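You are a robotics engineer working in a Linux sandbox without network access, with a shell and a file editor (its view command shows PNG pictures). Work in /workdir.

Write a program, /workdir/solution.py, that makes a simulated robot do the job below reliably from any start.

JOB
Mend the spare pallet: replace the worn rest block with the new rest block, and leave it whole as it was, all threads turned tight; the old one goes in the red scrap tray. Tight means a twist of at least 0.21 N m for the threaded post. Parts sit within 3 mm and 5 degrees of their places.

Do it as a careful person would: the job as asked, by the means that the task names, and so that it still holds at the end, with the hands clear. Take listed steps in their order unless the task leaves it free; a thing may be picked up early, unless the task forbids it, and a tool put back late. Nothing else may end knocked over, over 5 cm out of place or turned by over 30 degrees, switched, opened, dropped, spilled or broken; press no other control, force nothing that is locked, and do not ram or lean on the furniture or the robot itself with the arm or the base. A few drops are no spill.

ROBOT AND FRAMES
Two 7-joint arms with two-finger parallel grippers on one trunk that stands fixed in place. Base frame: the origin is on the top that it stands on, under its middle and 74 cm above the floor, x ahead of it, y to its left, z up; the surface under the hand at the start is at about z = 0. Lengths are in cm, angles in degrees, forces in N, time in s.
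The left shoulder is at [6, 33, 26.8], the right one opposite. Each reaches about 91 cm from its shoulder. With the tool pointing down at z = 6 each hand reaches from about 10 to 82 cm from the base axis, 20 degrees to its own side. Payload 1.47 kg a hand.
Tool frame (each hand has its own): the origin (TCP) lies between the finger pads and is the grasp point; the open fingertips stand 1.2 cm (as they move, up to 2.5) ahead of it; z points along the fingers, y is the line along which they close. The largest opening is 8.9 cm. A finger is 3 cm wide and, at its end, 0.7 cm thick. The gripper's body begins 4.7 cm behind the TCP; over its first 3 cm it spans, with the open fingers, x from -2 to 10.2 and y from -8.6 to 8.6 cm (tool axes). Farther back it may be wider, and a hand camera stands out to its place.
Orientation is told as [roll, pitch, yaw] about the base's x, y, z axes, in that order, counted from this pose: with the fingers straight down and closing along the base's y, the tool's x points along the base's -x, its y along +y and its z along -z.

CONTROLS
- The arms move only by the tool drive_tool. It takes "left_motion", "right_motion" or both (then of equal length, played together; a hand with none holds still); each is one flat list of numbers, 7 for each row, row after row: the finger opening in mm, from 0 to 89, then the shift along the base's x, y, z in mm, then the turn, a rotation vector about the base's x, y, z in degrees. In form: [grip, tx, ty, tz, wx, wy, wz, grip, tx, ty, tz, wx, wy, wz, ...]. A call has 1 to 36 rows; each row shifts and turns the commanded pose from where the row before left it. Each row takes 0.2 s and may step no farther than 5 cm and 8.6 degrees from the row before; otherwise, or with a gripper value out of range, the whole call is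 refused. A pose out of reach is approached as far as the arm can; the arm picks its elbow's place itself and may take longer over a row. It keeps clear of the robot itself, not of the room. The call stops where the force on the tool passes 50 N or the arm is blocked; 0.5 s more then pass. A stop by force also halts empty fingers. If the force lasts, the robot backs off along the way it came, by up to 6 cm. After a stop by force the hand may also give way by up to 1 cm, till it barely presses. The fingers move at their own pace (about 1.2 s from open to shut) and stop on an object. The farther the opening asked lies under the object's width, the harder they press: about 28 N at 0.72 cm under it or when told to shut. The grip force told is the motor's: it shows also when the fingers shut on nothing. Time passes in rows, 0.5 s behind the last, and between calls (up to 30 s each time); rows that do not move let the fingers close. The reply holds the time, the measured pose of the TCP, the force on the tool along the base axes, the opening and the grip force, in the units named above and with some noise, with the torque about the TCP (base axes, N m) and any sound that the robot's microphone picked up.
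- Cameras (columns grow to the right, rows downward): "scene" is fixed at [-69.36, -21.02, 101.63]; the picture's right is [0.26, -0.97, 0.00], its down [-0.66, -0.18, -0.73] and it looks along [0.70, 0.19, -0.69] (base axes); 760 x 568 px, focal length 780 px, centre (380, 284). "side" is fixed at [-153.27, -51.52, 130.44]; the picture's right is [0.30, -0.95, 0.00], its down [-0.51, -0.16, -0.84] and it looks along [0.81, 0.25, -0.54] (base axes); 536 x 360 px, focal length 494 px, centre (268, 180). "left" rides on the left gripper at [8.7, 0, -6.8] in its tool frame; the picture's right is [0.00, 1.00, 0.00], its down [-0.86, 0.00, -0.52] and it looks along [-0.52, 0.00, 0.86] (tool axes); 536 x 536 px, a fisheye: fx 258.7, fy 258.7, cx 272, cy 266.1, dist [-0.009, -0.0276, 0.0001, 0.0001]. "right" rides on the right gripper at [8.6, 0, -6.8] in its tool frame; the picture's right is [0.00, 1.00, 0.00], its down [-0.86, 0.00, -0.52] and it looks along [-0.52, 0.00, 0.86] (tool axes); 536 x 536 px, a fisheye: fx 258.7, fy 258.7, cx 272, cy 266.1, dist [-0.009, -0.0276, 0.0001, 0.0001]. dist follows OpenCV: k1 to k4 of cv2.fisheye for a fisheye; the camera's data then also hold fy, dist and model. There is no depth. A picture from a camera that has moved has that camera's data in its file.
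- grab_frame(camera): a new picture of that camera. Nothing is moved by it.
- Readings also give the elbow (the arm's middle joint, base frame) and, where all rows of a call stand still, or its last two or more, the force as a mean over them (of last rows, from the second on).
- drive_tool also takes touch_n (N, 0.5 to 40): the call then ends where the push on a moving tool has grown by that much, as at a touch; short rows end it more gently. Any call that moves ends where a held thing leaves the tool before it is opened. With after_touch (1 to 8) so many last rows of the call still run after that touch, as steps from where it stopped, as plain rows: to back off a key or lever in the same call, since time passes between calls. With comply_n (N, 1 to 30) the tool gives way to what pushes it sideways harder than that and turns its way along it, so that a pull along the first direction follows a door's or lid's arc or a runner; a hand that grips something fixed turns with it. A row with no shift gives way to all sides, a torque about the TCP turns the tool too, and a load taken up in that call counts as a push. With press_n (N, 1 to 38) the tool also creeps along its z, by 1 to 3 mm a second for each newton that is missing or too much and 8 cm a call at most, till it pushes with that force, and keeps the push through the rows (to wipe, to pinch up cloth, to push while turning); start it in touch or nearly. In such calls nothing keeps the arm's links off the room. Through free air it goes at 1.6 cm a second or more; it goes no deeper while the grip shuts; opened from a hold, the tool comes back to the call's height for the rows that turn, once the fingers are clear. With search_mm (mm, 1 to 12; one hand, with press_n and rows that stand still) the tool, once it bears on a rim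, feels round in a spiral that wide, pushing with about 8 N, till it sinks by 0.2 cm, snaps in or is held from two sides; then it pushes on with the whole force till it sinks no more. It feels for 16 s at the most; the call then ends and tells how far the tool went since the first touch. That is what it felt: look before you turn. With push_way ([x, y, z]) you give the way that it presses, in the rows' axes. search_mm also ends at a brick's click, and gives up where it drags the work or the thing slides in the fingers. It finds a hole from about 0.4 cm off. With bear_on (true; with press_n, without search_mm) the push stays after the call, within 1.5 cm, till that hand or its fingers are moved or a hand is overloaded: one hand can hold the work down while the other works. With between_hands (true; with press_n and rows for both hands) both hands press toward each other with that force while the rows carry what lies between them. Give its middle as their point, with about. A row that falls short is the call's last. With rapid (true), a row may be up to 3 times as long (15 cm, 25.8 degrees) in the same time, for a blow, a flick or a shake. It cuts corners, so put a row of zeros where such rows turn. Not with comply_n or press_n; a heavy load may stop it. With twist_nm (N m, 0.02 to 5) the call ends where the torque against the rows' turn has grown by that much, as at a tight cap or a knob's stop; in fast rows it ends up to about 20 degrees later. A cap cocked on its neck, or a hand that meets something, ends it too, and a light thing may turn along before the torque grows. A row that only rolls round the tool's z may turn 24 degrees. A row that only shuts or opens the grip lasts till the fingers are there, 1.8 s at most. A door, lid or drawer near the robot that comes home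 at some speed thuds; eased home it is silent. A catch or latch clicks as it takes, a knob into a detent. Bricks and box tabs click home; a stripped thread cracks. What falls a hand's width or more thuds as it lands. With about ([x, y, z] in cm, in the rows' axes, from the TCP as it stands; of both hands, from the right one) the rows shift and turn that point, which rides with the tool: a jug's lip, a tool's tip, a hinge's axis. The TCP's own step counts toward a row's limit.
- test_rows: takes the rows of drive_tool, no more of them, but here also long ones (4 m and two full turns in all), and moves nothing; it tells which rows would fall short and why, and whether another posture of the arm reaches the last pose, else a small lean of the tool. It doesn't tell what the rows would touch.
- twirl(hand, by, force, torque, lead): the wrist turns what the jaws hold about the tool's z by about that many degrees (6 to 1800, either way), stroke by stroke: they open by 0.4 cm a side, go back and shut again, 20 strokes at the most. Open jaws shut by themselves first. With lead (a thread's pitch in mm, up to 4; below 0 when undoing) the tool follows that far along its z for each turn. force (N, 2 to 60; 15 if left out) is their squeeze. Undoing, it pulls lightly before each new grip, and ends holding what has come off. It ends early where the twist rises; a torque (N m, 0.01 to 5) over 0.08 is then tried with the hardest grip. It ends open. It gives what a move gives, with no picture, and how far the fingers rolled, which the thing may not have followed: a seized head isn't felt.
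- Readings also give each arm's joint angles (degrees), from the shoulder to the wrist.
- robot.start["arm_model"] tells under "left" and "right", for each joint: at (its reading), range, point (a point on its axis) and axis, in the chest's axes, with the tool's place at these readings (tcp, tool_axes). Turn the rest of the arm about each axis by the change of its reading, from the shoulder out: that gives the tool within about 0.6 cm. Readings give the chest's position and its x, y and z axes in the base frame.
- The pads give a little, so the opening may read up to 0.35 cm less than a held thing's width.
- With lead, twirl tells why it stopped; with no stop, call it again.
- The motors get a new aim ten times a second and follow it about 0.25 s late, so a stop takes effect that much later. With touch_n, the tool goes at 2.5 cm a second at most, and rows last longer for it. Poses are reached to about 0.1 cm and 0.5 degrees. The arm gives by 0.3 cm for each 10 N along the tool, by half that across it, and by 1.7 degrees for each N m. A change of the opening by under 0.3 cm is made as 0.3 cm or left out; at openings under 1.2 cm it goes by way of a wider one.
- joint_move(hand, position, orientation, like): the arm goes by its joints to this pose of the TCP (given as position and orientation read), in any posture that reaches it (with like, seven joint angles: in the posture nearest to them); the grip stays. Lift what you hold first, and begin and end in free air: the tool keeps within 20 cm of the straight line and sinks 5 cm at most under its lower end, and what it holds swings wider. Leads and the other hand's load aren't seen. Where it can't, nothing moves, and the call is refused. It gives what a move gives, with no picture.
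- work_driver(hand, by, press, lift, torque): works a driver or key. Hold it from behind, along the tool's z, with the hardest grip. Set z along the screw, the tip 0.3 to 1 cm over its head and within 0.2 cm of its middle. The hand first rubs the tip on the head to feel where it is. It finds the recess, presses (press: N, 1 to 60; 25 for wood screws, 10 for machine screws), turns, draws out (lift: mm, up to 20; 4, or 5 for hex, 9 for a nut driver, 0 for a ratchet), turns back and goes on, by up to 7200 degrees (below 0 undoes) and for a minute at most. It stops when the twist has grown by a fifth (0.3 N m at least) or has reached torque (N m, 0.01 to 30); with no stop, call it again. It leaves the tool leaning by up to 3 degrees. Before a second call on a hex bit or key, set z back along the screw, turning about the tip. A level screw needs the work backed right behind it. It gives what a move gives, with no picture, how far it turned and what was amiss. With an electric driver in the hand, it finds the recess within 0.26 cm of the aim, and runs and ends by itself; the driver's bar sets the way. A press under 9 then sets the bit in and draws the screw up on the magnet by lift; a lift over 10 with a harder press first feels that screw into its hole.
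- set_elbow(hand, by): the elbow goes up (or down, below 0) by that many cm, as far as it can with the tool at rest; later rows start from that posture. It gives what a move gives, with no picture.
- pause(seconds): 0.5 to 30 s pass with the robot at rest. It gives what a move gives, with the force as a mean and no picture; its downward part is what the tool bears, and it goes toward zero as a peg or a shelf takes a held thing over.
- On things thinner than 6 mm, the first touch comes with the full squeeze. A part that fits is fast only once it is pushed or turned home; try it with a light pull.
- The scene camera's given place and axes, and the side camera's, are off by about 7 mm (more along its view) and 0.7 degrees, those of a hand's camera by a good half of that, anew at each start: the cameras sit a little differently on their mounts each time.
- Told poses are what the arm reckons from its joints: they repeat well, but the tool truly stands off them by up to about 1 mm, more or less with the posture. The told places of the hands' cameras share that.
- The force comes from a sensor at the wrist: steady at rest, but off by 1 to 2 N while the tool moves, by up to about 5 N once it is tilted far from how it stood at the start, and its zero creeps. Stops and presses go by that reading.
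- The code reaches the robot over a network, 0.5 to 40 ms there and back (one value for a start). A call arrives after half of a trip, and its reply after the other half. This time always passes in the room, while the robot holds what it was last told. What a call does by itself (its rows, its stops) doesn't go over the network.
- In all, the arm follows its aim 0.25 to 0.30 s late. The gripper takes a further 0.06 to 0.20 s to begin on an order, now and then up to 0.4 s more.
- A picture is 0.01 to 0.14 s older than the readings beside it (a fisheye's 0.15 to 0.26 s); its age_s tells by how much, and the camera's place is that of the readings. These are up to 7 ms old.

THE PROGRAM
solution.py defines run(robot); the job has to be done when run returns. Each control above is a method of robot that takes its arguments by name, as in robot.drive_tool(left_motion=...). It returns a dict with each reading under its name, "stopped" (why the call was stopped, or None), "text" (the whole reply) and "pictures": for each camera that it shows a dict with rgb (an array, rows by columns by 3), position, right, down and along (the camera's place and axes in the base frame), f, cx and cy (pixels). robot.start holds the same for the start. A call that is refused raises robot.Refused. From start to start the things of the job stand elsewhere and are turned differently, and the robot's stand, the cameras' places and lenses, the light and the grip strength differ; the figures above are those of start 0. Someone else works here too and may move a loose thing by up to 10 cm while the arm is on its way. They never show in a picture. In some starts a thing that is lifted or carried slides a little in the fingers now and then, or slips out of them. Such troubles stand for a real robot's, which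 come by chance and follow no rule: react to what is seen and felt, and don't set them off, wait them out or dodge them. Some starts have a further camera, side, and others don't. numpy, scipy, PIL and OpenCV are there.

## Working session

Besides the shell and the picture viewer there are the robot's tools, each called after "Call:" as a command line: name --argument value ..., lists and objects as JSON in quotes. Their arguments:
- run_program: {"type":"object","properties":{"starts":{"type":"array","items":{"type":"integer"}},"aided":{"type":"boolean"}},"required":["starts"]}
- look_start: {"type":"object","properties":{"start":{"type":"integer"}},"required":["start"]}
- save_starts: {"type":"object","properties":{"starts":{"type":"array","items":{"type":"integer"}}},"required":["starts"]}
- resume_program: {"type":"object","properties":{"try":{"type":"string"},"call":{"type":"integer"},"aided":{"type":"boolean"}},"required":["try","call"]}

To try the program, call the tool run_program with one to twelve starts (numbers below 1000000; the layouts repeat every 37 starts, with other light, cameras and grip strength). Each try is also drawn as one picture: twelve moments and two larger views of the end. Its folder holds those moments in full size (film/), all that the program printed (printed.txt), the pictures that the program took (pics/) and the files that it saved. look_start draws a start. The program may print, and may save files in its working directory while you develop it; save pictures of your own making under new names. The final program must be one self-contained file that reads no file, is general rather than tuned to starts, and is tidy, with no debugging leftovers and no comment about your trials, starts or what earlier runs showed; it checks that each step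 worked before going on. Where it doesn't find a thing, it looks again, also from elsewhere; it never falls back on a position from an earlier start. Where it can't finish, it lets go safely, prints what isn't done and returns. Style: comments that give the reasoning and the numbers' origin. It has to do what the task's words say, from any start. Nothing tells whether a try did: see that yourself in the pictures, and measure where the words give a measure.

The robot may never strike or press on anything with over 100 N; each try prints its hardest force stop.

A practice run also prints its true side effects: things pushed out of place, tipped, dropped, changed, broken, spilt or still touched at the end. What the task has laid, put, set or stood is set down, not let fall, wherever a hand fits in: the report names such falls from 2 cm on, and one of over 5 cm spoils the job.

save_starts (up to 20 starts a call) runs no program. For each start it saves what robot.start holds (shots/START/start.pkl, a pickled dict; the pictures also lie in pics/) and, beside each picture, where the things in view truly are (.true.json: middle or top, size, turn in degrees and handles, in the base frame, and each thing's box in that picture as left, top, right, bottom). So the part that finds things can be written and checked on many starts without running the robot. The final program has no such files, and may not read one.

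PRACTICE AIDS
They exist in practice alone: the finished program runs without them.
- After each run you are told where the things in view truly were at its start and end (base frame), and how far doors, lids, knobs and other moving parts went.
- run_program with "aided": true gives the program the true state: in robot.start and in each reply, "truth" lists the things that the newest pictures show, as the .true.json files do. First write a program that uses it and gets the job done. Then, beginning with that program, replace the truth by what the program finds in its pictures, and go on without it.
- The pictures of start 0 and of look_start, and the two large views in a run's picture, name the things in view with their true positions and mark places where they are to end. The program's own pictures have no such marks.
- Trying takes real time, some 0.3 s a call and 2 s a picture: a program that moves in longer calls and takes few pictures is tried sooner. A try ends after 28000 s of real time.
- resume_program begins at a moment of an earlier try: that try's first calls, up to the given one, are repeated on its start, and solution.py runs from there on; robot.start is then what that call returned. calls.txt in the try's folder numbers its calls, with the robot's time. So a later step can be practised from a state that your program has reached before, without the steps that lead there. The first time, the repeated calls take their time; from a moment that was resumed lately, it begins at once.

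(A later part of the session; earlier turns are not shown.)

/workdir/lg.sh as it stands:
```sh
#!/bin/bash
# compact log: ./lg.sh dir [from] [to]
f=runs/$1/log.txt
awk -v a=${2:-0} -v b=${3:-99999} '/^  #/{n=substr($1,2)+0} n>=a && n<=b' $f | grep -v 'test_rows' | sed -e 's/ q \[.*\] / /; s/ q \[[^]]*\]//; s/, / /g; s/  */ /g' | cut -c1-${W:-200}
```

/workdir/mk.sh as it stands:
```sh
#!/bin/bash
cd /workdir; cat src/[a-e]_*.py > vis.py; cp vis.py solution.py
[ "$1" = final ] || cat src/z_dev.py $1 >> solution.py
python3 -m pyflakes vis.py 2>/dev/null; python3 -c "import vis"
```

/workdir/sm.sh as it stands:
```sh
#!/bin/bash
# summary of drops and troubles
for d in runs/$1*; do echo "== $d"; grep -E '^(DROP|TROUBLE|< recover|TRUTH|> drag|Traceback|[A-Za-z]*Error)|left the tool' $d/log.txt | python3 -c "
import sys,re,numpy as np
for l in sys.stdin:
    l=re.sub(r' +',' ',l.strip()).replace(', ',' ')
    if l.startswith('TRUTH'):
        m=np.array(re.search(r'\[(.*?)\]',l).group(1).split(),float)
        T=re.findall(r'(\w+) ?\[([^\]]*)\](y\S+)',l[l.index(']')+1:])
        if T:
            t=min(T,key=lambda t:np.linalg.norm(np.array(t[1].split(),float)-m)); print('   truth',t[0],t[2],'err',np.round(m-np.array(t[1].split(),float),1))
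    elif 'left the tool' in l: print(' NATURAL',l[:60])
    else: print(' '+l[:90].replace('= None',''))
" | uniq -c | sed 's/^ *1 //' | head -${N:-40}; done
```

```bash
cd /workdir; W=130 ./lg.sh 042_start127 | grep -v -E "picture|fit_pallet|check_pallet|drift|search|ELBOW" | awk '/screw post 1/{f=1} f' | head -150
```

```text
> attempt screw post 1 on <post [ 16.97 -11.5 0. ]y-120.1t0.0>
> run_in <post [ 16.97 -11.5 0. ]y-120.1t0.0>
< choose <post [ 16.97 -11.5 0. ]y-120.1t0.0> = (<grip w3.0 [ 0. 0. 11.7] lean0 c0.0> [ 22.69 -25.22 4.6 ]y-165.0t0.0) 
> take <post [ 16.97 -11.5 0. ]y-120.1t0.0> <grip w3.0 [ 0. 0. 11.7] lean0 c0.0>
 #152 t550.1 n1 [26.82 -29.38 14.97] [-0.1 0.2 134.8] F [0.23 -0.22 -0.31] T -0.01 w 5.17 0.0 
 #154 t553.8 n15 [16.89 -11.47 18.64] [-0.2 -0.1 -120.1] F [0.25 -0.04 -0.42] T -0.01 w 5.17 0.1 
< confirm <post [ 16.94 -11.48 0. ]y-120.1t0.0> = 0.04 
 #156 t554.7 n1 [16.84 -11.49 16.71] [-0.1 -0.1 -120.1] F [0.4 -0.3 -0.3] T 0.0 w 5.17 0.0 
 #157 t557.8 n13 touch_n=5 [16.93 -11.47 11.69] [-0.1 -0.1 -120.2] F [0.37 -0.22 -0.37] T -0.01 w 5.17 0.0 
< confirm <post [ 16.95 -11.5 0. ]y-120.1t0.0> = 0.03 
 #159 t559.7 n3 [16.93 -11.46 11.69] [-0.2 -0.1 -120.2] F [0.29 -0.25 -0.09] T 0.0 w 2.92 25.0 
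 #160 t561.1 n4 touch_n=12 [16.92 -11.5 13.25] [-0.2 -0.1 -120.2] F [0.3 -0.3 -1.5] T 0.0 w 2.92 25.2 
< take <post [ 16.95 -11.5 0. ]y-120.1t0.0 hand [-0.01 0.08 11.69]y179.9t179.8> = None 
> fit_on <post [ 16.95 -11.5 0. ]y-120.1t0.0 hand [-0.01 0.08 11.69]y179.9t179.8> [ 22.69 -25.22 4.6 ]y-24.8t0.0
 #162 t565.4 n18 [22.62 -25.16 19.23] [-0.2 -0.4 -24.9] F [0.42 -0.26 -1.77] T 0.0 w 2.92 25.0 
< sight_load <post [ 16.95 -11.5 0. ]y-120.1t0.0 hand [ 0.13 0.06 11.65]y179.9t179.5> = view 
 #165 t567.7 n1 [22.68 -25.21 18.99] [-0.1 -0.4 -24.9] F [0.1 -0.2 -1.3] T 0.01 w 2.92 25.3 
 #166 t568.9 n3 [22.69 -25.21 18.21] [-0.1 -0.4 -24.9] F [0.3 -0.3 -1.5] T -0.01 w 2.92 25.3 
 #167 t570.4 n5 [22.74 -25.24 18.17] [-0.6 -0.5 -24.9] F [0.2 -0.5 -1.4] T 0.0 w 2.92 25.2 
 #168 t572.0 n5 [22.85 -25.19 18.16] [-0.2 0.1 -24.9] F [0.2 -0.3 -1.5] T -0.01 w 2.92 25.7 
 #169 t573.8 n7 touch_n=5 [22.74 -25.25 16.85] [-0.3 0.1 -24.9] F [-0.4 -0.3 -0.4] T -0.01 w 2.92 25.5 STOP row 6 (right hand): th
< fit_on <post [ 16.95 -11.5 0. ]y-120.1t0.0 hand [ 0.13 0.06 11.65]y179.9t179.5> = None 
 #170 t577.2 n12 twist_nm=0.1 [22.72 -25.19 16.74] [-0.1 -0.3 74.9] F [-2.9 0.6 0.4] T 0.03 w 2.92 25.4 
 #171 t578.4 n1 [22.82 -25.19 16.76] [-0.1 -0.3 74.8] F [-0.21 -0.26 -0.26] T -0.01 w 5.17 0.1 
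 #172 t581.3 n12 [22.81 -25.23 16.74] [-0.2 0.1 -24.7] F [0.3 -0.2 -0.5] T -0.01 w 5.17 0.1 
 #173 t582.1 n1 [22.73 -25.13 17.52] [-0.3 0.0 -25.0] F [0.1 -0.6 -0.6] T 0.0 w 5.17 0.1 
 #174 t583.3 n3 [22.82 -25.15 16.77] [-0.3 0.1 -25.0] F [0.2 -0.4 -0.3] T 0.0 w 5.17 0.0 
 #175 t584.9 n5 [22.61 -25.23 16.73] [0.3 -0.3 -25.0] F [0.3 -0.5 -0.5] T -0.01 w 5.17 0.0 
 #176 t586.4 n5 [22.73 -25.21 16.84] [-0.3 0.0 -25.0] F [0.3 -0.4 -0.5] T 0.0 w 5.17 0.0 
 #177 t587.4 n1 [22.73 -25.21 16.84] [-0.3 0.0 -25.0] F [0.19 -0.37 -0.38] T 0.0 w 4.17 0.1 
 #178 t588.8 n4 [22.73 -25.21 16.84] [-0.3 0.0 -25.0] F [0.21 -0.39 -0.42] T -0.01 w 4.17 0.1 
 #179 t590.4 n3 [22.73 -25.22 16.85] [-0.3 0.0 -25.0] F [0.07 -0.57 -0.26] T -0.01 w 2.96 25.4 
 #180 t593.7 n12 twist_nm=0.1 [22.71 -25.2 16.71] [-0.1 -0.2 74.4] F [-1.9 -0.8 3.8] T 0.02 w 2.96 25.3 
 #181 t594.9 n3 [22.69 -25.2 16.71] [-0.1 -0.3 74.3] F [2.55 1.04 2.48] T 0.0 w 2.96 25.7 
 #182 t596.5 n1 [22.7 -25.2 16.71] [-0.1 -0.2 74.4] F [0.37 -0.09 -0.29] T 0.0 w 4.17 0.0 
 #183 t600.1 n15 [22.68 -25.23 16.62] [0.0 -0.1 -25.0] F [0.22 -0.54 -0.65] T 0.0 w 4.17 0.0 
 #184 t601.6 n3 [22.68 -25.24 16.62] [0.0 -0.1 -25.0] F [0.21 -0.41 -0.47] T 0.0 w 2.96 24.6 
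 #185 t604.6 n12 twist_nm=0.1 [22.72 -25.2 16.53] [-0.1 -0.3 74.7] F [0.5 2.5 -0.6] T 0.01 w 2.96 24.8 
 #186 t605.8 n3 [22.72 -25.19 16.53] [-0.1 -0.1 74.7] F [-0.01 -0.15 -0.2] T -0.01 w 2.96 25.0 
 #187 t607.0 n1 [22.72 -25.19 16.52] [-0.1 -0.1 74.7] F [0.1 -0.29 -0.44] T -0.01 w 4.17 0.1 
 #188 t610.5 n15 [22.7 -25.17 16.5] [-0.3 0.1 -25.1] F [0.37 -0.46 -0.46] T 0.0 w 4.17 0.1 
 #189 t612.3 n3 [22.69 -25.2 16.5] [-0.3 0.1 -25.1] F [-0.3 -1.42 -0.24] T 0.0 w 2.96 25.3 
 #190 t615.7 n12 twist_nm=0.1 [22.7 -25.23 16.39] [-0.2 -0.2 74.6] F [3.2 -2.6 1.0] T -0.03 w 2.96 25.0 
 #191 t616.9 n3 [22.72 -25.24 16.38] [0.1 -0.2 74.9] F [-3.01 -0.5 0.61] T 0.02 w 2.92 25.5 
 #192 t618.3 n1 [22.71 -25.23 16.37] [0.1 -0.1 74.9] F [0.11 -0.47 -0.51] T -0.01 w 4.17 0.0 
 #193 t621.8 n15 [22.76 -25.28 16.43] [0.1 0.0 -25.6] F [0.26 -0.61 -0.53] T 0.0 w 4.17 0.1 
 #194 t623.6 n3 [22.76 -25.29 16.43] [0.0 0.0 -25.5] F [0.05 -0.33 -0.29] T 0.02 w 2.96 25.0 
 #195 t626.6 n12 twist_nm=0.1 [22.76 -25.13 16.31] [0.1 -0.4 74.1] F [-3.9 2.1 -0.1] T 0.0 w 2.96 25.2 
 #196 t627.8 n3 [22.74 -25.12 16.31] [-0.1 -0.2 74.3] F [3.26 1.55 -0.28] T 0.04 w 2.96 25.3 
 #197 t628.9 n1 [22.61 -25.19 16.3] [-0.2 -0.2 74.8] F [1.22 0.15 -0.86] T 0.0 w 4.17 0.0 
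 #198 t632.5 n15 [22.68 -25.2 16.32] [-0.2 0.0 -25.1] F [0.1 -0.59 -0.69] T 0.0 w 4.17 0.0 
 #199 t634.3 n3 [22.67 -25.22 16.32] [-0.3 0.0 -25.1] F [-0.24 -1.51 -0.1] T -0.04 w 2.92 24.9 
 #200 t637.7 n12 twist_nm=0.1 [22.71 -25.23 16.22] [-0.2 -0.1 74.5] F [2.8 -3.1 0.7] T 0.02 w 2.92 25.0 
 #201 t638.8 n1 [22.69 -25.2 16.21] [-0.2 -0.1 74.9] F [0.79 -0.87 -0.29] T 0.0 w 5.17 0.0 
 #202 t639.8 n2 [22.69 -25.2 16.21] [-0.2 -0.1 74.9] F [0.04 -0.35 -0.41] T 0.0 w 5.17 0.1 
 #204 t641.6 n4 [22.63 -25.2 24.22] [-0.3 -0.1 74.8] F [0.4 -0.3 -0.5] T 0.0 w 5.17 0.1 
< run_in <post [ 22.69 -25.13 4.61]y-45.0t0.0> = None cpu1.8
< attempt <post [ 22.69 -25.13 4.61]y-45.0t0.0> = None cpu1.8
> attempt screw post 2 on <post [ 46.83 -38.45 0. ]y-179.9t0.0>
> run_in <post [ 46.83 -38.45 0. ]y-179.9t0.0>
< choose <post [ 46.83 -38.45 0. ]y-179.9t0.0> = (<grip w3.0 [ 0. 0. 11.7] lean0 c0.0> [ 31.18 -33.7 4.6 ]y-165.0t0.0) 
> take <post [ 46.83 -38.45 0. ]y-179.9t0.0> <grip w3.0 [ 0. 0. 11.7] lean0 c0.0>
 #207 t643.2 n1 [22.63 -25.19 24.17] [-0.2 -0.1 74.8] F [0.16 -0.44 -0.52] T 0.0 w 5.17 0.2 
 #210 t650.0 n23 [46.82 -38.39 18.51] [-0.1 -0.4 179.7] F [0.16 -0.43 -0.42] T 0.0 w 5.17 0.1 
< confirm <post [ 46.84 -38.43 0. ]y-179.9t0.0> = 0.02 
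 #212 t650.9 n1 [46.92 -38.37 16.58] [-0.1 -0.4 179.7] F [0.1 -0.4 -0.5] T 0.0 w 5.17 0.2 
 #213 t653.9 n12 touch_n=5 [46.86 -38.35 11.57] [-0.1 -0.4 179.7] F [0.11 -0.54 -0.4] T 0.01 w 5.17 0.0 
< confirm <post [ 46.85 -38.43 0. ]y-179.9t0.0> = 0.02 
 #215 t656.0 n3 [46.87 -38.35 11.58] [-0.1 -0.3 179.7] F [0.15 -0.57 -0.35] T 0.01 w 2.92 25.7 
 #216 t657.4 n4 touch_n=12 [46.87 -38.36 13.04] [-0.1 -0.4 179.7] F [0.0 -0.4 -2.1] T 0.0 w 2.92 24.8 
< take <post [ 46.85 -38.43 0. ]y-179.9t0.0 hand [ 0.05 0.1 11.58]y179.6t179.7> = None 
> fit_on <post [ 46.85 -38.43 0. ]y-179.9t0.0 hand [ 0.05 0.1 11.58]y179.6t179.7> [ 31.18 -33.7 4.6 ]y-51.0t0.0
 #218 t664.4 n32 [31.21 -33.71 18.93] [-0.3 -0.4 -51.7] F [0.33 -0.49 -2.03] T -0.01 w 2.92 24.6 
< sight_load <post [ 46.85 -38.43 0. ]y-179.9t0.0 hand [ 0.07 0.04 11.58]y179.6t179.7> = view 
 #221 t666.9 n1 [31.22 -33.74 18.71] [-0.2 -0.4 -51.7] F [0.0 -0.5 -1.6] T 0.0 w 2.92 25.3 
 #222 t668.0 n3 [31.25 -33.72 17.95] [-0.2 -0.4 -51.7] F [-0.1 -0.4 -1.6] T -0.01 w 2.92 24.4 
 #223 t669.6 n5 [31.13 -33.7 18.05] [-0.2 -0.4 -51.7] F [0.1 -0.1 -1.7] T 0.0 w 2.92 25.2 
 #224 t671.2 n5 [31.22 -33.73 18.08] [-0.3 -0.4 -51.2] F [0.2 -0.5 -1.9] T 0.0 w 2.92 24.9 
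 #225 t673.1 n7 touch_n=5 [31.25 -33.73 16.69] [-0.3 -0.4 -51.2] F [-0.6 -0.1 -0.5] T -0.01 w 2.92 24.5 STOP row 7 (right hand): t
< fit_on <post [ 46.85 -38.43 0. ]y-179.9t0.0 hand [ 0.07 0.04 11.58]y179.6t179.7> = None 
 #226 t676.1 n12 twist_nm=0.1 [31.24 -33.68 16.65] [-0.2 -0.3 49.1] F [0.5 -0.4 -0.5] T -0.01 w 2.92 25.0 
 #227 t677.2 n1 [31.23 -33.68 16.64] [-0.2 -0.3 49.1] F [0.04 -0.46 -0.45] T 0.0 w 5.17 0.1 
 #228 t680.2 n12 [31.21 -33.73 16.68] [-0.2 -0.1 -51.4] F [-0.2 -0.3 -0.3] T 0.0 w 5.17 0.1 
 #229 t681.0 n1 [31.15 -33.65 17.58] [0.1 0.3 -51.6] F [0.0 -0.1 -0.7] T -0.01 w 5.17 0.0 
 #230 t682.2 n3 [31.18 -33.65 16.79] [0.1 0.3 -51.6] F [-0.1 -0.3 -0.6] T 0.0 w 5.17 0.0 
 #231 t683.7 n5 [31.19 -33.76 16.8] [-0.1 -0.4 -51.6] F [-0.1 -0.3 -0.7] T 0.0 w 5.17 0.1 
 #232 t685.3 n5 [31.16 -33.66 16.69] [0.0 0.3 -51.6] F [-0.2 -0.3 -0.6] T 0.01 w 5.17 0.1 
 #233 t686.5 n1 [31.16 -33.66 16.69] [0.0 0.3 -51.6] F [-0.09 -0.46 -0.58] T 0.0 w 4.17 0.0 
 #234 t687.9 n4 [31.16 -33.66 16.69] [0.0 0.3 -51.6] F [-0.08 -0.42 -0.58] T 0.01 w 4.17 0.1 
 #235 t689.6 n3 [31.15 -33.66 16.69] [0.1 0.3 -51.6] F [-0.26 -0.59 -0.43] T 0.01 w 2.96 25.4 
 #236 t692.6 n12 twist_nm=0.1 [31.19 -33.76 16.62] [0.0 0.2 48.2] F [0.1 -4.0 1.5] T 0.03 w 2.96 24.9 
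 #237 t693.8 n3 [31.19 -33.77 16.62] [0.0 0.2 48.5] F [0.16 -0.9 0.2] T -0.03 w 2.96 26.1 
 #238 t695.0 n1 [31.19 -33.77 16.61] [0.0 0.2 48.5] F [-0.01 -0.57 -0.3] T 0.0 w 4.17 0.2 
 #239 t698.5 n15 [31.14 -33.82 16.57] [0.2 0.4 -52.1] F [-0.35 -0.42 -0.47] T 0.0 w 4.17 0.1 
 #240 t700.1 n3 [31.21 -33.76 16.56] [0.3 0.4 -52.0] F [1.33 1.25 -0.51] T 0.0 w 2.96 25.1 
 #241 t703.1 n12 twist_nm=0.1 [31.22 -33.72 16.49] [0.0 -0.1 48.3] F [3.9 2.1 -0.4] T 0.02 w 2.96 25.1 
 #242 t704.2 n3 [31.24 -33.71 16.49] [0.0 0.1 48.2] F [0.61 0.2 -0.3] T 0.0 w 2.96 25.3 
 #243 t705.2 n1 [31.24 -33.71 16.49] [0.0 0.1 48.2] F [0.11 -0.27 -0.39] T -0.01 w 4.17 0.1 
 #244 t708.8 n15 [31.24 -33.76 16.5] [0.2 0.3 -51.8] F [0.05 -0.3 -0.59] T 0.0 w 4.17 0.2 
 #245 t710.6 n3 [31.22 -33.77 16.5] [0.2 0.3 -51.8] F [-0.41 -0.65 -0.22] T 0.01 w 2.92 25.3 
 #246 t713.6 n12 twist_nm=0.1 [31.27 -33.69 16.41] [0.1 0.0 48.0] F [-1.8 -0.3 3.7] T 0.03 w 2.92 25.0 
 #247 t714.7 n1 [31.25 -33.7 16.38] [0.2 0.0 48.2] F [-0.37 -0.46 0.42] T 0.0 w 4.17 0.1 
 #248 t718.3 n15 [31.27 -33.7 16.4] [0.2 0.1 -51.6] F [0.11 -0.51 -0.45] T 0.0 w 4.17 0.0 
 #249 t720.1 n3 [31.23 -33.73 16.4] [0.0 0.1 -51.6] F [-1.4 -1.63 0.11] T -0.01 w 2.96 25.3 
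 #250 t721.3 n3 [31.22 -33.73 16.4] [0.0 0.1 -51.6] F [-0.34 -0.8 -0.35] T -0.01 w 2.96 25.2 
 #251 t725.0 n12 twist_nm=0.1 [31.23 -33.72 16.32] [0.1 -0.1 48.0] F [0.3 4.1 1.5] T 0.0 w 2.96 25.0 
 #252 t726.2 n3 [31.23 -33.72 16.32] [0.1 -0.1 48.0] F [-1.79 1.28 3.17] T -0.01 w 2.96 25.3 
 #253 t727.8 n1 [31.23 -33.72 16.32] [0.1 -0.1 47.7] F [-0.11 -0.05 -0.25] T 0.0 w 4.17 0.1 
 #254 t731.4 n15 [31.22 -33.7 16.27] [0.2 0.4 -51.5] F [-0.13 -0.33 -0.43] T 0.0 w 4.17 0.0 
 #255 t733.2 n3 [31.19 -33.72 16.27] [0.1 0.4 -51.5] F [-0.89 -1.12 -0.18] T 0.0 w 2.92 25.5 
 #256 t736.1 n12 twist_nm=0.1 [31.23 -33.7 16.19] [0.0 0.3 48.1] F [-0.4 -4.3 2.3] T -0.03 w 2.92 24.9 
 #257 t737.7 n1 [31.23 -33.7 16.18] [0.1 0.4 48.2] F [-0.06 -0.52 -0.23] T 0.0 w 5.17 0.0 
 #258 t738.7 n2 [31.23 -33.7 16.18] [0.1 0.4 48.3] F [-0.16 -0.36 -0.51] T 0.0 w 5.17 0.1 
 #260 t740.2 n4 [31.21 -33.68 24.11] [0.0 0.3 48.2] F [-0.1 -0.3 -0.4] T 0.0 w 5.17 0.1 
< run_in <post [ 31.21 -33.69 4.64]y-45.0t0.0> = None cpu2.0
< attempt <post [ 31.21 -33.69 4.64]y-45.0t0.0> = None cpu2.0
> attempt turn the posts tight <post [ 31.21 -33.69 4.64]y-45.0t0.0>
> tighten <post [ 31.21 -33.69 4.64]y-45.0t0.0>
 #261 t741.0 n1 [31.23 -33.67 24.08] [0.0 0.4 48.3] F [-0.22 -0.3 -0.36] T -0.01 w 5.17 0.1 
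 #263 t746.9 n26 [31.22 -33.66 23.2] [0.0 0.3 -121.9] F [-0.24 -0.41 -0.38] T 0.0 w 5.17 0.1 
< confirm <post [ 31.21 -33.7 4.64]y-45.0t0.0> = 0.01 
 #265 t747.8 n1 [31.27 -33.67 21.18] [-0.1 0.2 -121.9] F [-0.1 -0.1 -0.3] T 0.0 w 5.17 0.0 
 #266 t751.0 n13 touch_n=5 [31.21 -33.68 16.22] [0.0 0.2 -121.6] F [-0.1 -0.37 -0.42] T 0.0 w 5.17 0.1 
< confirm <post [ 31.23 -33.71 4.64]y-45.0t0.0> = 0.02 
 #268 t751.8 n1 [31.21 -33.68 16.21] [0.0 0.2 -121.4] F [-0.17 -0.37 -0.37] T 0.0 w 5.17 0.0 
 #269 t752.6 n1 [31.21 -33.69 17.09] [0.0 0.3 -121.4] F [-0.2 -0.2 -0.7] T -0.01 w 5.17 0.1 
 #270 t753.8 n3 [31.22 -33.68 16.2] [0.0 0.2 -121.5] F [-0.1 -0.5 -0.5] T -0.01 w 5.17 0.1 
 #271 t755.4 n5 [31.16 -33.67 16.38] [0.1 -0.3 -121.5] F [-0.2 -0.2 -0.2] T -0.01 w 5.17 0.1 
> creep
 #272 t756.3 n1 [31.16 -33.67 16.37] [0.1 -0.3 -121.5] F [-0.15 -0.2 -0.32] T 0.0 w 4.17 0.1 
 #273 t757.7 n4 [31.16 -33.67 16.37] [0.1 -0.3 -121.5] F [-0.15 -0.22 -0.31] T -0.01 w 4.17 0.0 
 #274 t759.5 n3 [31.25 -33.71 16.39] [0.2 -0.2 -121.5] F [1.49 -1.63 -0.39] T -0.02 w 2.96 25.8 
 #275 t760.7 n3 [31.25 -33.72 16.39] [0.2 -0.2 -121.5] F [-0.26 -0.45 -0.2] T -0.03 w 2.96 25.3 
 #276 t761.8 n3 [31.25 -33.72 16.39] [0.2 -0.2 -124.7] F [-0.18 -0.43 -0.24] T 0.02 w 2.96 25.7 
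 #277 t763.0 n3 [31.26 -33.72 16.38] [0.2 -0.2 -127.6] F [-0.07 -0.06 -0.19] T 0.01 w 2.96 25.4 
 #278 t764.2 n3 [31.26 -33.71 16.38] [0.2 -0.2 -130.7] F [-0.19 -0.45 -0.16] T 0.01 w 2.96 25.4 
 #279 t765.4 n3 [31.26 -33.71 16.38] [0.2 -0.2 -133.6] F [-0.15 -0.78 -0.12] T -0.01 w 2.96 25.3 
< creep = (0.02 12) 
 #280 t766.5 n1 [31.26 -33.71 16.38] [0.2 -0.2 -133.6] F [-0.16 -0.5 -0.35] T -0.01 w 4.17 0.0 
 #281 t768.5 n7 [31.23 -33.78 16.35] [0.3 -0.1 -52.0] F [-0.14 -0.59 -0.47] T -0.01 w 4.17 0.0 
 #282 t770.3 n3 [31.23 -33.77 16.35] [0.3 -0.1 -52.0] F [0.02 -0.22 -0.38] T 0.01 w 2.96 25.0 
 #283 t771.7 n12 twist_nm=0.1 [31.24 -33.74 16.33] [0.3 0.1 -113.8] F [0.2 0.2 -0.3] T -0.07 w 2.92 24.3 STOP row 5 (right hand): 
> creep
 #284 t772.8 n1 [31.24 -33.74 16.33] [0.3 0.1 -113.3] F [-0.25 -0.24 -0.27] T 0.0 w 4.17 0.0 
 #285 t774.2 n4 [31.25 -33.74 16.33] [0.3 0.1 -121.5] F [-0.2 -0.13 -0.46] T 0.0 w 4.17 0.1 
 #286 t776.2 n3 [31.24 -33.74 16.33] [0.2 0.1 -121.5] F [-0.26 -0.31 -0.3] T 0.0 w 2.96 25.9 
 #287 t777.4 n3 [31.25 -33.74 16.33] [0.2 0.1 -124.1] F [-0.29 -0.41 -0.1] T 0.15 w 2.96 24.9 
 #288 t778.5 n3 [31.25 -33.74 16.33] [0.2 0.1 -126.8] F [-0.36 -0.81 -0.11] T 0.24 w 2.96 25.3 
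 #289 t779.7 n3 [31.25 -33.74 16.33] [0.2 0.1 -129.8] F [-0.2 -1.09 -0.22] T 0.27 w 2.96 25.0 
 #290 t780.9 n3 [31.25 -33.74 16.33] [0.2 0.1 -132.7] F [0.1 -0.22 -0.24] T 0.32 w 2.96 25.1 
```

```bash
cd /workdir; ./mk.sh
```

```text
(no output)
```

Call:
run_program --starts '[126,122,129,83,130,131,132,133,134,135,136,137]' --aided true

```text
start 126: the program ran to its end; ended at 682 s after 453 calls; force stops 0; side effects: none; picture: runs/043_start126/film.png
truly, at the start (base frame, cm): new rest block middle [11.0, 4.5, 3.3], turned 48.0 degrees; keeper plate middle [27.0, 22.5, 4.1], turned -135.0 degrees; threaded post middle [31.3, 26.7, 11.5], turned -135.0 degrees; threaded post middle [22.8, 18.2, 11.5], turned -135.0 degrees; worn rest block middle [27.0, 22.5, 5.7], turned -135.0 degrees; red scrap tray top [14.7, -11.5, 0.4], turned -137.0 degrees; post stand middle [53.3, 30.6, 1.5], turned -119.0 degrees; spare pallet middle [30.7, 18.8, 3.0], turned -135.0 degrees; leaflet middle [51.0, -4.3, 13.3], turned -139.0 degrees; scrap tray middle [14.7, -11.5, 2.5], turned -137.0 degrees
truly, at the end (base frame, cm): new rest block middle [27.0, 22.5, 5.7], turned 45.0 degrees; keeper plate middle [26.9, 22.5, 4.1], turned -135.0 degrees; threaded post middle [31.3, 26.7, 11.4], turned -142.0 degrees; threaded post middle [22.8, 18.2, 11.4], turned -175.0 degrees; worn rest block middle [14.9, -11.5, 3.7], turned 134.0 degrees; red scrap tray top [14.7, -11.5, 0.4], turned -137.0 degrees; spare pallet middle [30.7, 18.8, 3.0], turned -135.0 degrees; post stand middle [53.3, 30.6, 1.5], turned -119.0 degrees; leaflet middle [51.0, -4.3, 13.3], turned -139.0 degrees; scrap tray middle [14.7, -11.5, 2.5], turned -137.0 degrees
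The pallet is mended.

start 122: the program ran to its end; ended at 753 s after 512 calls; force stops 0; side effects: none; picture: runs/043_start122/film.png
truly, at the start (base frame, cm): new rest block middle [13.5, 12.6, 3.3], turned 92.0 degrees; keeper plate middle [27.0, 29.6, 4.1], turned -135.0 degrees; threaded post middle [31.3, 33.8, 11.5], turned -135.0 degrees; threaded post middle [22.8, 25.3, 11.5], turned -135.0 degrees; worn rest block middle [27.0, 29.6, 5.7], turned -135.0 degrees; red scrap tray top [21.7, -6.7, 0.4], turned -123.0 degrees; post stand middle [47.4, 41.2, 1.5], turned -116.0 degrees; spare pallet middle [30.7, 25.8, 3.0], turned -135.0 degrees; scrap tray middle [21.7, -6.7, 2.5], turned -123.0 degrees
truly, at the end (base frame, cm): new rest block middle [27.0, 29.5, 5.7], turned -135.0 degrees; keeper plate middle [27.0, 29.6, 4.1], turned -135.0 degrees; threaded post middle [31.3, 33.8, 11.4], turned -121.0 degrees; threaded post middle [22.8, 25.3, 11.4], turned -165.0 degrees; worn rest block middle [22.0, -6.7, 3.7], turned 147.0 degrees; red scrap tray top [21.7, -6.7, 0.4], turned -123.0 degrees; spare pallet middle [30.8, 25.8, 3.0], turned -135.0 degrees; post stand middle [47.4, 41.2, 1.5], turned -116.0 degrees; leaflet middle [52.3, 9.1, 13.3], turned -137.0 degrees; scrap tray middle [21.7, -6.7, 2.5], turned -123.0 degrees
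Trouble to take the keeper plate off: it slipped out of the fingers.
Trouble to put the worn block in the tray: it slipped out of the fingers.
The pallet is mended.

start 129: the program ran to its end; ended at 681 s after 459 calls; force stops 0; side effects: none; picture: runs/043_start129/film.png
truly, at the start (base frame, cm): new rest block middle [3.9, 10.9, 3.3], turned -8.0 degrees; keeper plate middle [27.0, 22.5, 4.1], turned -135.0 degrees; threaded post middle [31.3, 26.7, 11.5], turned -135.0 degrees; threaded post middle [22.8, 18.2, 11.5], turned -135.0 degrees; worn rest block middle [27.0, 22.5, 5.7], turned -135.0 degrees; red scrap tray top [13.4, -8.9, 0.4], turned -158.0 degrees; post stand middle [42.9, 39.3, 1.5], turned -120.0 degrees; spare pallet middle [30.7, 18.8, 3.0], turned -135.0 degrees
truly, at the end (base frame, cm): new rest block middle [27.0, 22.6, 5.7], turned 45.0 degrees; keeper plate middle [27.0, 22.6, 4.1], turned -135.0 degrees; threaded post middle [31.2, 26.8, 11.4], turned -139.0 degrees; threaded post middle [22.7, 18.3, 11.4], turned -177.0 degrees; worn rest block middle [13.4, -8.6, 3.7], turned 112.0 degrees; red scrap tray top [13.4, -8.9, 0.4], turned -158.0 degrees; spare pallet middle [30.7, 18.8, 3.0], turned -135.0 degrees; post stand middle [42.9, 39.3, 1.5], turned -120.0 degrees; leaflet middle [59.8, 1.1, 13.3], turned -136.0 degrees; scrap tray middle [13.4, -8.9, 2.5], turned -158.0 degrees
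The pallet is mended.

start 83: the program ran to its end; ended at 693 s after 459 calls; force stops 0; side effects: none; picture: runs/043_start83/film.png
truly, at the start (base frame, cm): new rest block middle [0.5, 16.1, 3.3], turned -3.0 degrees; keeper plate middle [27.0, 29.6, 4.1], turned -135.0 degrees; threaded post middle [31.3, 33.8, 11.5], turned -135.0 degrees; threaded post middle [22.8, 25.3, 11.5], turned -135.0 degrees; worn rest block middle [27.0, 29.6, 5.7], turned -135.0 degrees; red scrap tray top [16.2, -4.8, 0.4], turned -147.0 degrees; post stand middle [44.1, 45.2, 1.5], turned -98.0 degrees; spare pallet middle [30.7, 25.8, 3.0], turned -135.0 degrees
truly, at the end (base frame, cm): new rest block middle [26.9, 29.6, 5.7], turned -135.0 degrees; keeper plate middle [27.0, 29.6, 4.1], turned -135.0 degrees; threaded post middle [31.2, 33.8, 11.4], turned -123.0 degrees; threaded post middle [22.7, 25.3, 11.4], turned -166.0 degrees; worn rest block middle [16.0, -4.8, 3.7], turned 123.0 degrees; red scrap tray top [16.2, -4.8, 0.4], turned -147.0 degrees; spare pallet middle [30.7, 25.9, 3.0], turned -135.0 degrees; post stand middle [44.1, 45.2, 1.5], turned -98.0 degrees; leaflet middle [54.4, 6.8, 13.3], turned -121.0 degrees; scrap tray middle [16.2, -4.8, 2.5], turned -147.0 degrees
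The pallet is mended.

start 130: the program ran to its end; ended at 735 s after 465 calls; force stops 0; side effects: none; picture: runs/043_start130/film.png
truly, at the start (base frame, cm): new rest block middle [37.7, -52.2, 3.3], turned -25.0 degrees; keeper plate middle [27.0, -29.6, 4.1], turned -45.0 degrees; threaded post middle [22.8, -25.3, 11.5], turned -45.0 degrees; threaded post middle [31.3, -33.8, 11.5], turned -45.0 degrees; worn rest block middle [27.0, -29.6, 5.7], turned -45.0 degrees; red scrap tray top [54.4, -48.3, 0.4], turned -45.0 degrees; scrap tray middle [54.4, -48.3, 2.5], turned -45.0 degrees; spare pallet middle [30.7, -25.8, 3.0], turned -45.0 degrees; leaflet middle [54.4, 1.7, 13.3], turned -45.0 degrees; post stand middle [20.6, -5.2, 1.5], turned -52.0 degrees
truly, at the end (base frame, cm): new rest block middle [26.9, -29.6, 5.7], turned -45.0 degrees; keeper plate middle [27.0, -29.6, 4.1], turned -45.0 degrees; threaded post middle [22.7, -25.3, 11.4], turned -96.0 degrees; threaded post middle [31.2, -33.8, 11.4], turned -141.0 degrees; worn rest block middle [54.4, -48.3, 3.7], turned -105.0 degrees; red scrap tray top [54.4, -48.3, 0.4], turned -45.0 degrees; spare pallet middle [30.7, -25.9, 3.0], turned -45.0 degrees; post stand middle [20.6, -5.2, 1.5], turned -52.0 degrees; scrap tray middle [54.4, -48.3, 2.5], turned -45.0 degrees; leaflet middle [54.4, 1.7, 13.3], turned -45.0 degrees
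The pallet is mended.

start 131: the program ran to its end; ended at 712 s after 442 calls; force stops 0; side effects: none; picture: runs/043_start131/film.png
truly, at the start (base frame, cm): new rest block middle [21.9, -47.7, 3.3], turned -143.0 degrees; keeper plate middle [27.0, -29.6, 4.1], turned -45.0 degrees; threaded post middle [22.8, -25.3, 11.5], turned -45.0 degrees; threaded post middle [31.3, -33.8, 11.5], turned -45.0 degrees; worn rest block middle [27.0, -29.6, 5.7], turned -45.0 degrees; red scrap tray top [60.4, -40.9, 0.4], turned -82.0 degrees; leaflet middle [45.4, -1.3, 13.3], turned -28.0 degrees; spare pallet middle [30.7, -25.8, 3.0], turned -45.0 degrees; post stand middle [8.4, -13.7, 1.5], turned -63.0 degrees; scrap tray middle [60.4, -40.9, 2.5], turned -82.0 degrees
truly, at the end (base frame, cm): new rest block middle [27.0, -29.5, 5.7], turned -45.0 degrees; keeper plate middle [27.0, -29.5, 4.1], turned -45.0 degrees; threaded post middle [22.8, -25.3, 11.4], turned -98.0 degrees; threaded post middle [31.2, -33.8, 11.4], turned -140.0 degrees; worn rest block middle [60.5, -41.0, 3.7], turned 8.0 degrees; red scrap tray top [60.4, -40.9, 0.4], turned -82.0 degrees; spare pallet middle [30.7, -25.8, 3.0], turned -45.0 degrees; post stand middle [8.4, -13.7, 1.5], turned -63.0 degrees; leaflet middle [45.4, -1.3, 13.3], turned -28.0 degrees; scrap tray middle [60.4, -40.9, 2.5], turned -82.0 degrees
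The pallet is mended.

start 132: the program ran to its end; ended at 677 s after 449 calls; force stops 0; side effects: none; picture: runs/043_start132/film.png
truly, at the start (base frame, cm): new rest block middle [1.6, 11.4, 3.3], turned -48.0 degrees; keeper plate middle [27.0, 29.6, 4.1], turned -135.0 degrees; threaded post middle [31.3, 33.8, 11.5], turned -135.0 degrees; threaded post middle [22.8, 25.3, 11.5], turned -135.0 degrees; worn rest block middle [27.0, 29.6, 5.7], turned -135.0 degrees; red scrap tray top [13.8, 6.0, 0.4], turned -137.0 degrees; spare pallet middle [30.7, 25.8, 3.0], turned -135.0 degrees; post stand middle [52.0, 37.3, 1.5], turned -109.0 degrees
truly, at the end (base frame, cm): new rest block middle [27.0, 29.5, 5.7], turned -135.0 degrees; keeper plate middle [27.1, 29.5, 4.1], turned -135.0 degrees; threaded post middle [31.3, 33.8, 11.4], turned -118.0 degrees; threaded post middle [22.8, 25.3, 11.4], turned -165.0 degrees; worn rest block middle [14.0, 5.9, 3.7], turned 164.0 degrees; red scrap tray top [13.8, 6.0, 0.4], turned -137.0 degrees; spare pallet middle [30.7, 25.8, 3.0], turned -135.0 degrees; post stand middle [52.0, 37.3, 1.5], turned -109.0 degrees; scrap tray middle [13.8, 6.0, 2.5], turned -137.0 degrees; leaflet middle [51.8, 1.6, 13.3], turned -147.0 degrees
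The pallet is mended.

start 133: the program ran to its end; ended at 807 s after 522 calls; force stops 0; side effects: none; picture: runs/043_start133/film.png
truly, at the start (base frame, cm): new rest block middle [9.0, 14.6, 3.3], turned -37.0 degrees; keeper plate middle [27.0, 29.6, 4.1], turned -135.0 degrees; threaded post middle [31.3, 33.8, 11.5], turned -135.0 degrees; threaded post middle [22.8, 25.3, 11.5], turned -135.0 degrees; worn rest block middle [27.0, 29.6, 5.7], turned -135.0 degrees; red scrap tray top [22.1, -2.2, 0.4], turned -153.0 degrees; post stand middle [42.6, 49.3, 1.5], turned -150.0 degrees; spare pallet middle [30.7, 25.8, 3.0], turned -135.0 degrees
truly, at the end (base frame, cm): new rest block middle [27.0, 29.6, 5.7], turned 45.0 degrees; keeper plate middle [26.9, 29.7, 4.1], turned -135.0 degrees; threaded post middle [31.2, 33.9, 11.4], turned -122.0 degrees; threaded post middle [22.7, 25.4, 11.4], turned -58.0 degrees; worn rest block middle [21.9, -2.0, 3.7], turned 147.0 degrees; red scrap tray top [22.1, -2.2, 0.4], turned -153.0 degrees; spare pallet middle [30.7, 25.9, 3.0], turned -135.0 degrees; post stand middle [42.6, 49.3, 1.5], turned -150.0 degrees; leaflet middle [60.1, 11.8, 13.3], turned -119.0 degrees; scrap tray middle [22.1, -2.2, 2.5], turned -153.0 degrees
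Trouble to take post 2 off: it slipped out of the fingers.
Trouble to put the new block on: it slipped out of the fingers.
The pallet is mended.

start 134: the program ran to its end; ended at 799 s after 499 calls; force stops 0; side effects: none; picture: runs/043_start134/film.png
truly, at the start (base frame, cm): new rest block middle [3.9, 17.4, 3.3], turned 94.0 degrees; keeper plate middle [19.9, 15.4, 4.1], turned -135.0 degrees; threaded post middle [24.2, 19.7, 11.5], turned -135.0 degrees; threaded post middle [15.7, 11.2, 11.5], turned -135.0 degrees; worn rest block middle [19.9, 15.4, 5.7], turned -135.0 degrees; red scrap tray top [7.4, -14.5, 0.4], turned -138.0 degrees; post stand middle [38.0, 32.7, 1.5], turned -119.0 degrees; leaflet middle [48.8, -13.0, 13.3], turned -128.0 degrees; spare pallet middle [23.7, 11.7, 3.0], turned -135.0 degrees
truly, at the end (base frame, cm): new rest block middle [19.9, 15.4, 5.7], turned 45.0 degrees; keeper plate middle [19.9, 15.4, 4.1], turned -134.0 degrees; threaded post middle [24.2, 19.7, 11.4], turned -160.0 degrees; threaded post middle [15.7, 11.2, 11.4], turned 156.0 degrees; worn rest block middle [7.7, -14.7, 3.7], turned 133.0 degrees; red scrap tray top [7.4, -14.5, 0.4], turned -138.0 degrees; spare pallet middle [23.7, 11.7, 3.0], turned -135.0 degrees; post stand middle [38.0, 32.7, 1.5], turned -119.0 degrees; leaflet middle [48.8, -13.0, 13.3], turned -128.0 degrees; scrap tray middle [7.4, -14.5, 2.5], turned -138.0 degrees
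The pallet is mended.

start 135: the program ran to its end; ended at 692 s after 439 calls; force stops 0; side effects: none; picture: runs/043_start135/film.png
truly, at the start (base frame, cm): new rest block middle [27.2, -51.3, 3.3], turned 23.0 degrees; keeper plate middle [27.0, -29.6, 4.1], turned -45.0 degrees; threaded post middle [22.8, -25.3, 11.5], turned -45.0 degrees; threaded post middle [31.3, -33.8, 11.5], turned -45.0 degrees; worn rest block middle [27.0, -29.6, 5.7], turned -45.0 degrees; red scrap tray top [59.4, -42.8, 0.4], turned -37.0 degrees; leaflet middle [55.0, -0.3, 13.3], turned -51.0 degrees; spare pallet middle [30.7, -25.8, 3.0], turned -45.0 degrees; scrap tray middle [59.4, -42.8, 2.5], turned -37.0 degrees; post stand middle [12.8, -10.4, 1.5], turned -28.0 degrees
truly, at the end (base frame, cm): new rest block middle [27.0, -29.6, 5.7], turned -45.0 degrees; keeper plate middle [27.0, -29.6, 4.1], turned -45.0 degrees; threaded post middle [22.8, -25.3, 11.4], turned -100.0 degrees; threaded post middle [31.2, -33.8, 11.4], turned -138.0 degrees; worn rest block middle [59.3, -42.8, 3.7], turned 23.0 degrees; red scrap tray top [59.4, -42.8, 0.4], turned -37.0 degrees; spare pallet middle [30.7, -25.8, 3.0], turned -45.0 degrees; post stand middle [12.8, -10.4, 1.5], turned -28.0 degrees; scrap tray middle [59.4, -42.8, 2.5], turned -37.0 degrees; leaflet middle [55.0, -0.3, 13.3], turned -51.0 degrees
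The pallet is mended.

start 136: the program ran to its end; ended at 717 s after 468 calls; force stops 0; side effects: none; picture: runs/043_start136/film.png
truly, at the start (base frame, cm): new rest block middle [3.7, 14.0, 3.3], turned 16.0 degrees; keeper plate middle [27.0, 29.6, 4.1], turned -135.0 degrees; threaded post middle [31.3, 33.8, 11.5], turned -135.0 degrees; threaded post middle [22.8, 25.3, 11.5], turned -135.0 degrees; worn rest block middle [27.0, 29.6, 5.7], turned -135.0 degrees; red scrap tray top [18.2, 0.6, 0.4], turned -131.0 degrees; post stand middle [42.4, 48.8, 1.5], turned -101.0 degrees; spare pallet middle [30.7, 25.8, 3.0], turned -135.0 degrees
truly, at the end (base frame, cm): new rest block middle [27.0, 29.6, 5.7], turned -135.0 degrees; keeper plate middle [27.0, 29.6, 4.1], turned -135.0 degrees; threaded post middle [31.3, 33.8, 11.4], turned -119.0 degrees; threaded post middle [22.8, 25.3, 11.4], turned -166.0 degrees; worn rest block middle [18.2, 0.4, 3.7], turned 138.0 degrees; red scrap tray top [18.2, 0.6, 0.4], turned -131.0 degrees; spare pallet middle [30.7, 25.8, 3.0], turned -135.0 degrees; post stand middle [42.4, 48.8, 1.5], turned -101.0 degrees; scrap tray middle [18.2, 0.6, 2.5], turned -131.0 degrees; leaflet middle [60.6, 10.5, 13.3], turned -120.0 degrees
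The pallet is mended.

start 137: the program ran to its end; ended at 711 s after 463 calls; force stops 0; side effects: none; picture: runs/043_start137/film.png
truly, at the start (base frame, cm): new rest block middle [9.3, 9.4, 3.3], turned 1.0 degrees; keeper plate middle [27.0, 29.6, 4.1], turned -135.0 degrees; threaded post middle [31.3, 33.8, 11.5], turned -135.0 degrees; threaded post middle [22.8, 25.3, 11.5], turned -135.0 degrees; worn rest block middle [27.0, 29.6, 5.7], turned -135.0 degrees; red scrap tray top [15.8, -5.8, 0.4], turned -160.0 degrees; post stand middle [49.3, 46.7, 1.5], turned -105.0 degrees; spare pallet middle [30.7, 25.8, 3.0], turned -135.0 degrees
truly, at the end (base frame, cm): new rest block middle [27.0, 29.6, 5.7], turned 45.0 degrees; keeper plate middle [27.0, 29.6, 4.1], turned -135.0 degrees; threaded post middle [31.3, 33.8, 11.4], turned -121.0 degrees; threaded post middle [22.8, 25.3, 11.4], turned -167.0 degrees; worn rest block middle [15.9, -6.0, 3.7], turned 110.0 degrees; red scrap tray top [15.8, -5.8, 0.4], turned -160.0 degrees; spare pallet middle [30.7, 25.9, 3.0], turned -135.0 degrees; leaflet middle [51.6, 9.0, 13.3], turned -142.0 degrees; post stand middle [49.3, 46.7, 1.5], turned -105.0 degrees
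The pallet is mended.
```

```bash
cd /workdir; N=60 ./sm.sh 043_start133; grep -E "^(< creep|< tighten|> tighten|> run_in|< run_in|INSPECT)" runs/043_start133/log.txt | cut -c1-250; for d in runs/043*; do echo $d $(grep -E "^< creep" $d/log.txt | sed 's/< creep *= //' | tr -d '\n'); done
```

```text
== runs/043_start133
 NATURAL #138 t225.9 n29 [26.62 23.61 21.91] [-0.5 0.2 -74.4] F [0.5 
 TROUBLE it slipped out of the fingers
   truth thre y-122.0t94 err [-0.1  0.3  0.2]
 < recover <post [24.57 25.25 6.3 ]y-18.4t93.9>  cpu2.2
 NATURAL #230 t341.6 n21 [18.32 16.65 9.3] [0.2 -0.4 171.1] F [0.0 0.
 TROUBLE it slipped out of the fingers
   truth new y-21.0t0 err [0.  0.2 0. ]
 < recover <new block [14.51 15.34 0. ]y159.3t0.0>  cpu3.5
> run_in <post [50.92 37.83  0.  ]y-179.7t0.0>
< run_in <post [31.19 34.15  4.55]y-134.7t0.0> = None  cpu1.8
> run_in <post [41.13 13.21  0.  ]y-149.9t0.0>
< run_in <post [22.68 25.58  4.69]y-134.7t0.0> = None  cpu1.7
> tighten <post [22.68 25.58  4.69]y-134.7t0.0>
< creep = (-0.03 12)  
< creep = (0.40 15)  
< tighten <post [22.52 25.54  4.49]y-134.7t0.0> = 91.77  
> tighten <post [31.19 34.15  4.55]y-134.7t0.0>
< creep = (0.05 12)  
< creep = (0.42 51)  
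< tighten <post [31.06 34.07  4.57]y-134.7t0.0> = 83.45  
> tighten <post [22.52 25.54  4.49]y-134.7t0.0>
< creep = (0.50 18)  
< tighten <post [22.5  25.56  4.51]y-134.7t0.0> = 18  
INSPECT <post [31.07 34.15  4.61]y-134.7t0.0> <post [22.63 25.58  4.52]y-134.7t0.0> <keeper plate [26.84 29.95  3.6 ]y-134.6t0.0> <worn block [21.98 -1.73  0.4 ]y146.8t0.0> <scrap tray [22.03 -1.85  0.  ]y26.9t0.0> <new block [26.9  29.92  2.4 ]y-134
runs/043_start122 (-0.01 12) (0.05 12) (0.45 15) (0.41 75) (0.47 15)
runs/043_start126 (0.00 12) (0.04 12) (0.40 9) (0.41 75) (0.39 12)
runs/043_start129 (0.00 12) (0.39 12) (0.46 75) (0.44 12)
runs/043_start130 (0.03 12) (0.47 33) (0.03 12) (-0.11 12) (0.01 12) (0.43 30) (0.44 15)
runs/043_start131 (0.01 12) (0.42 30) (-0.01 12) (0.46 15) (0.45 15)
runs/043_start132 (-0.01 12) (0.48 18) (0.39 72) (0.49 18)
runs/043_start133 (-0.03 12) (0.40 15) (0.05 12) (0.42 51) (0.50 18)
runs/043_start134 (0.04 12) (0.43 18) (0.01 12) (0.02 12) (0.04 12) (0.04 15) (0.42 15) (0.42 12)
runs/043_start135 (0.01 12) (0.39 18) (0.06 12) (0.44 36) (0.44 12)
runs/043_start136 (0.02 12) (0.49 36) (0.41 75) (0.41 21)
runs/043_start137 (0.02 12) (0.45 18) (0.39 72) (0.42 24)
runs/043_start83 (0.01 12) (0.43 18) (0.06 12) (0.42 57) (0.39 21)
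```

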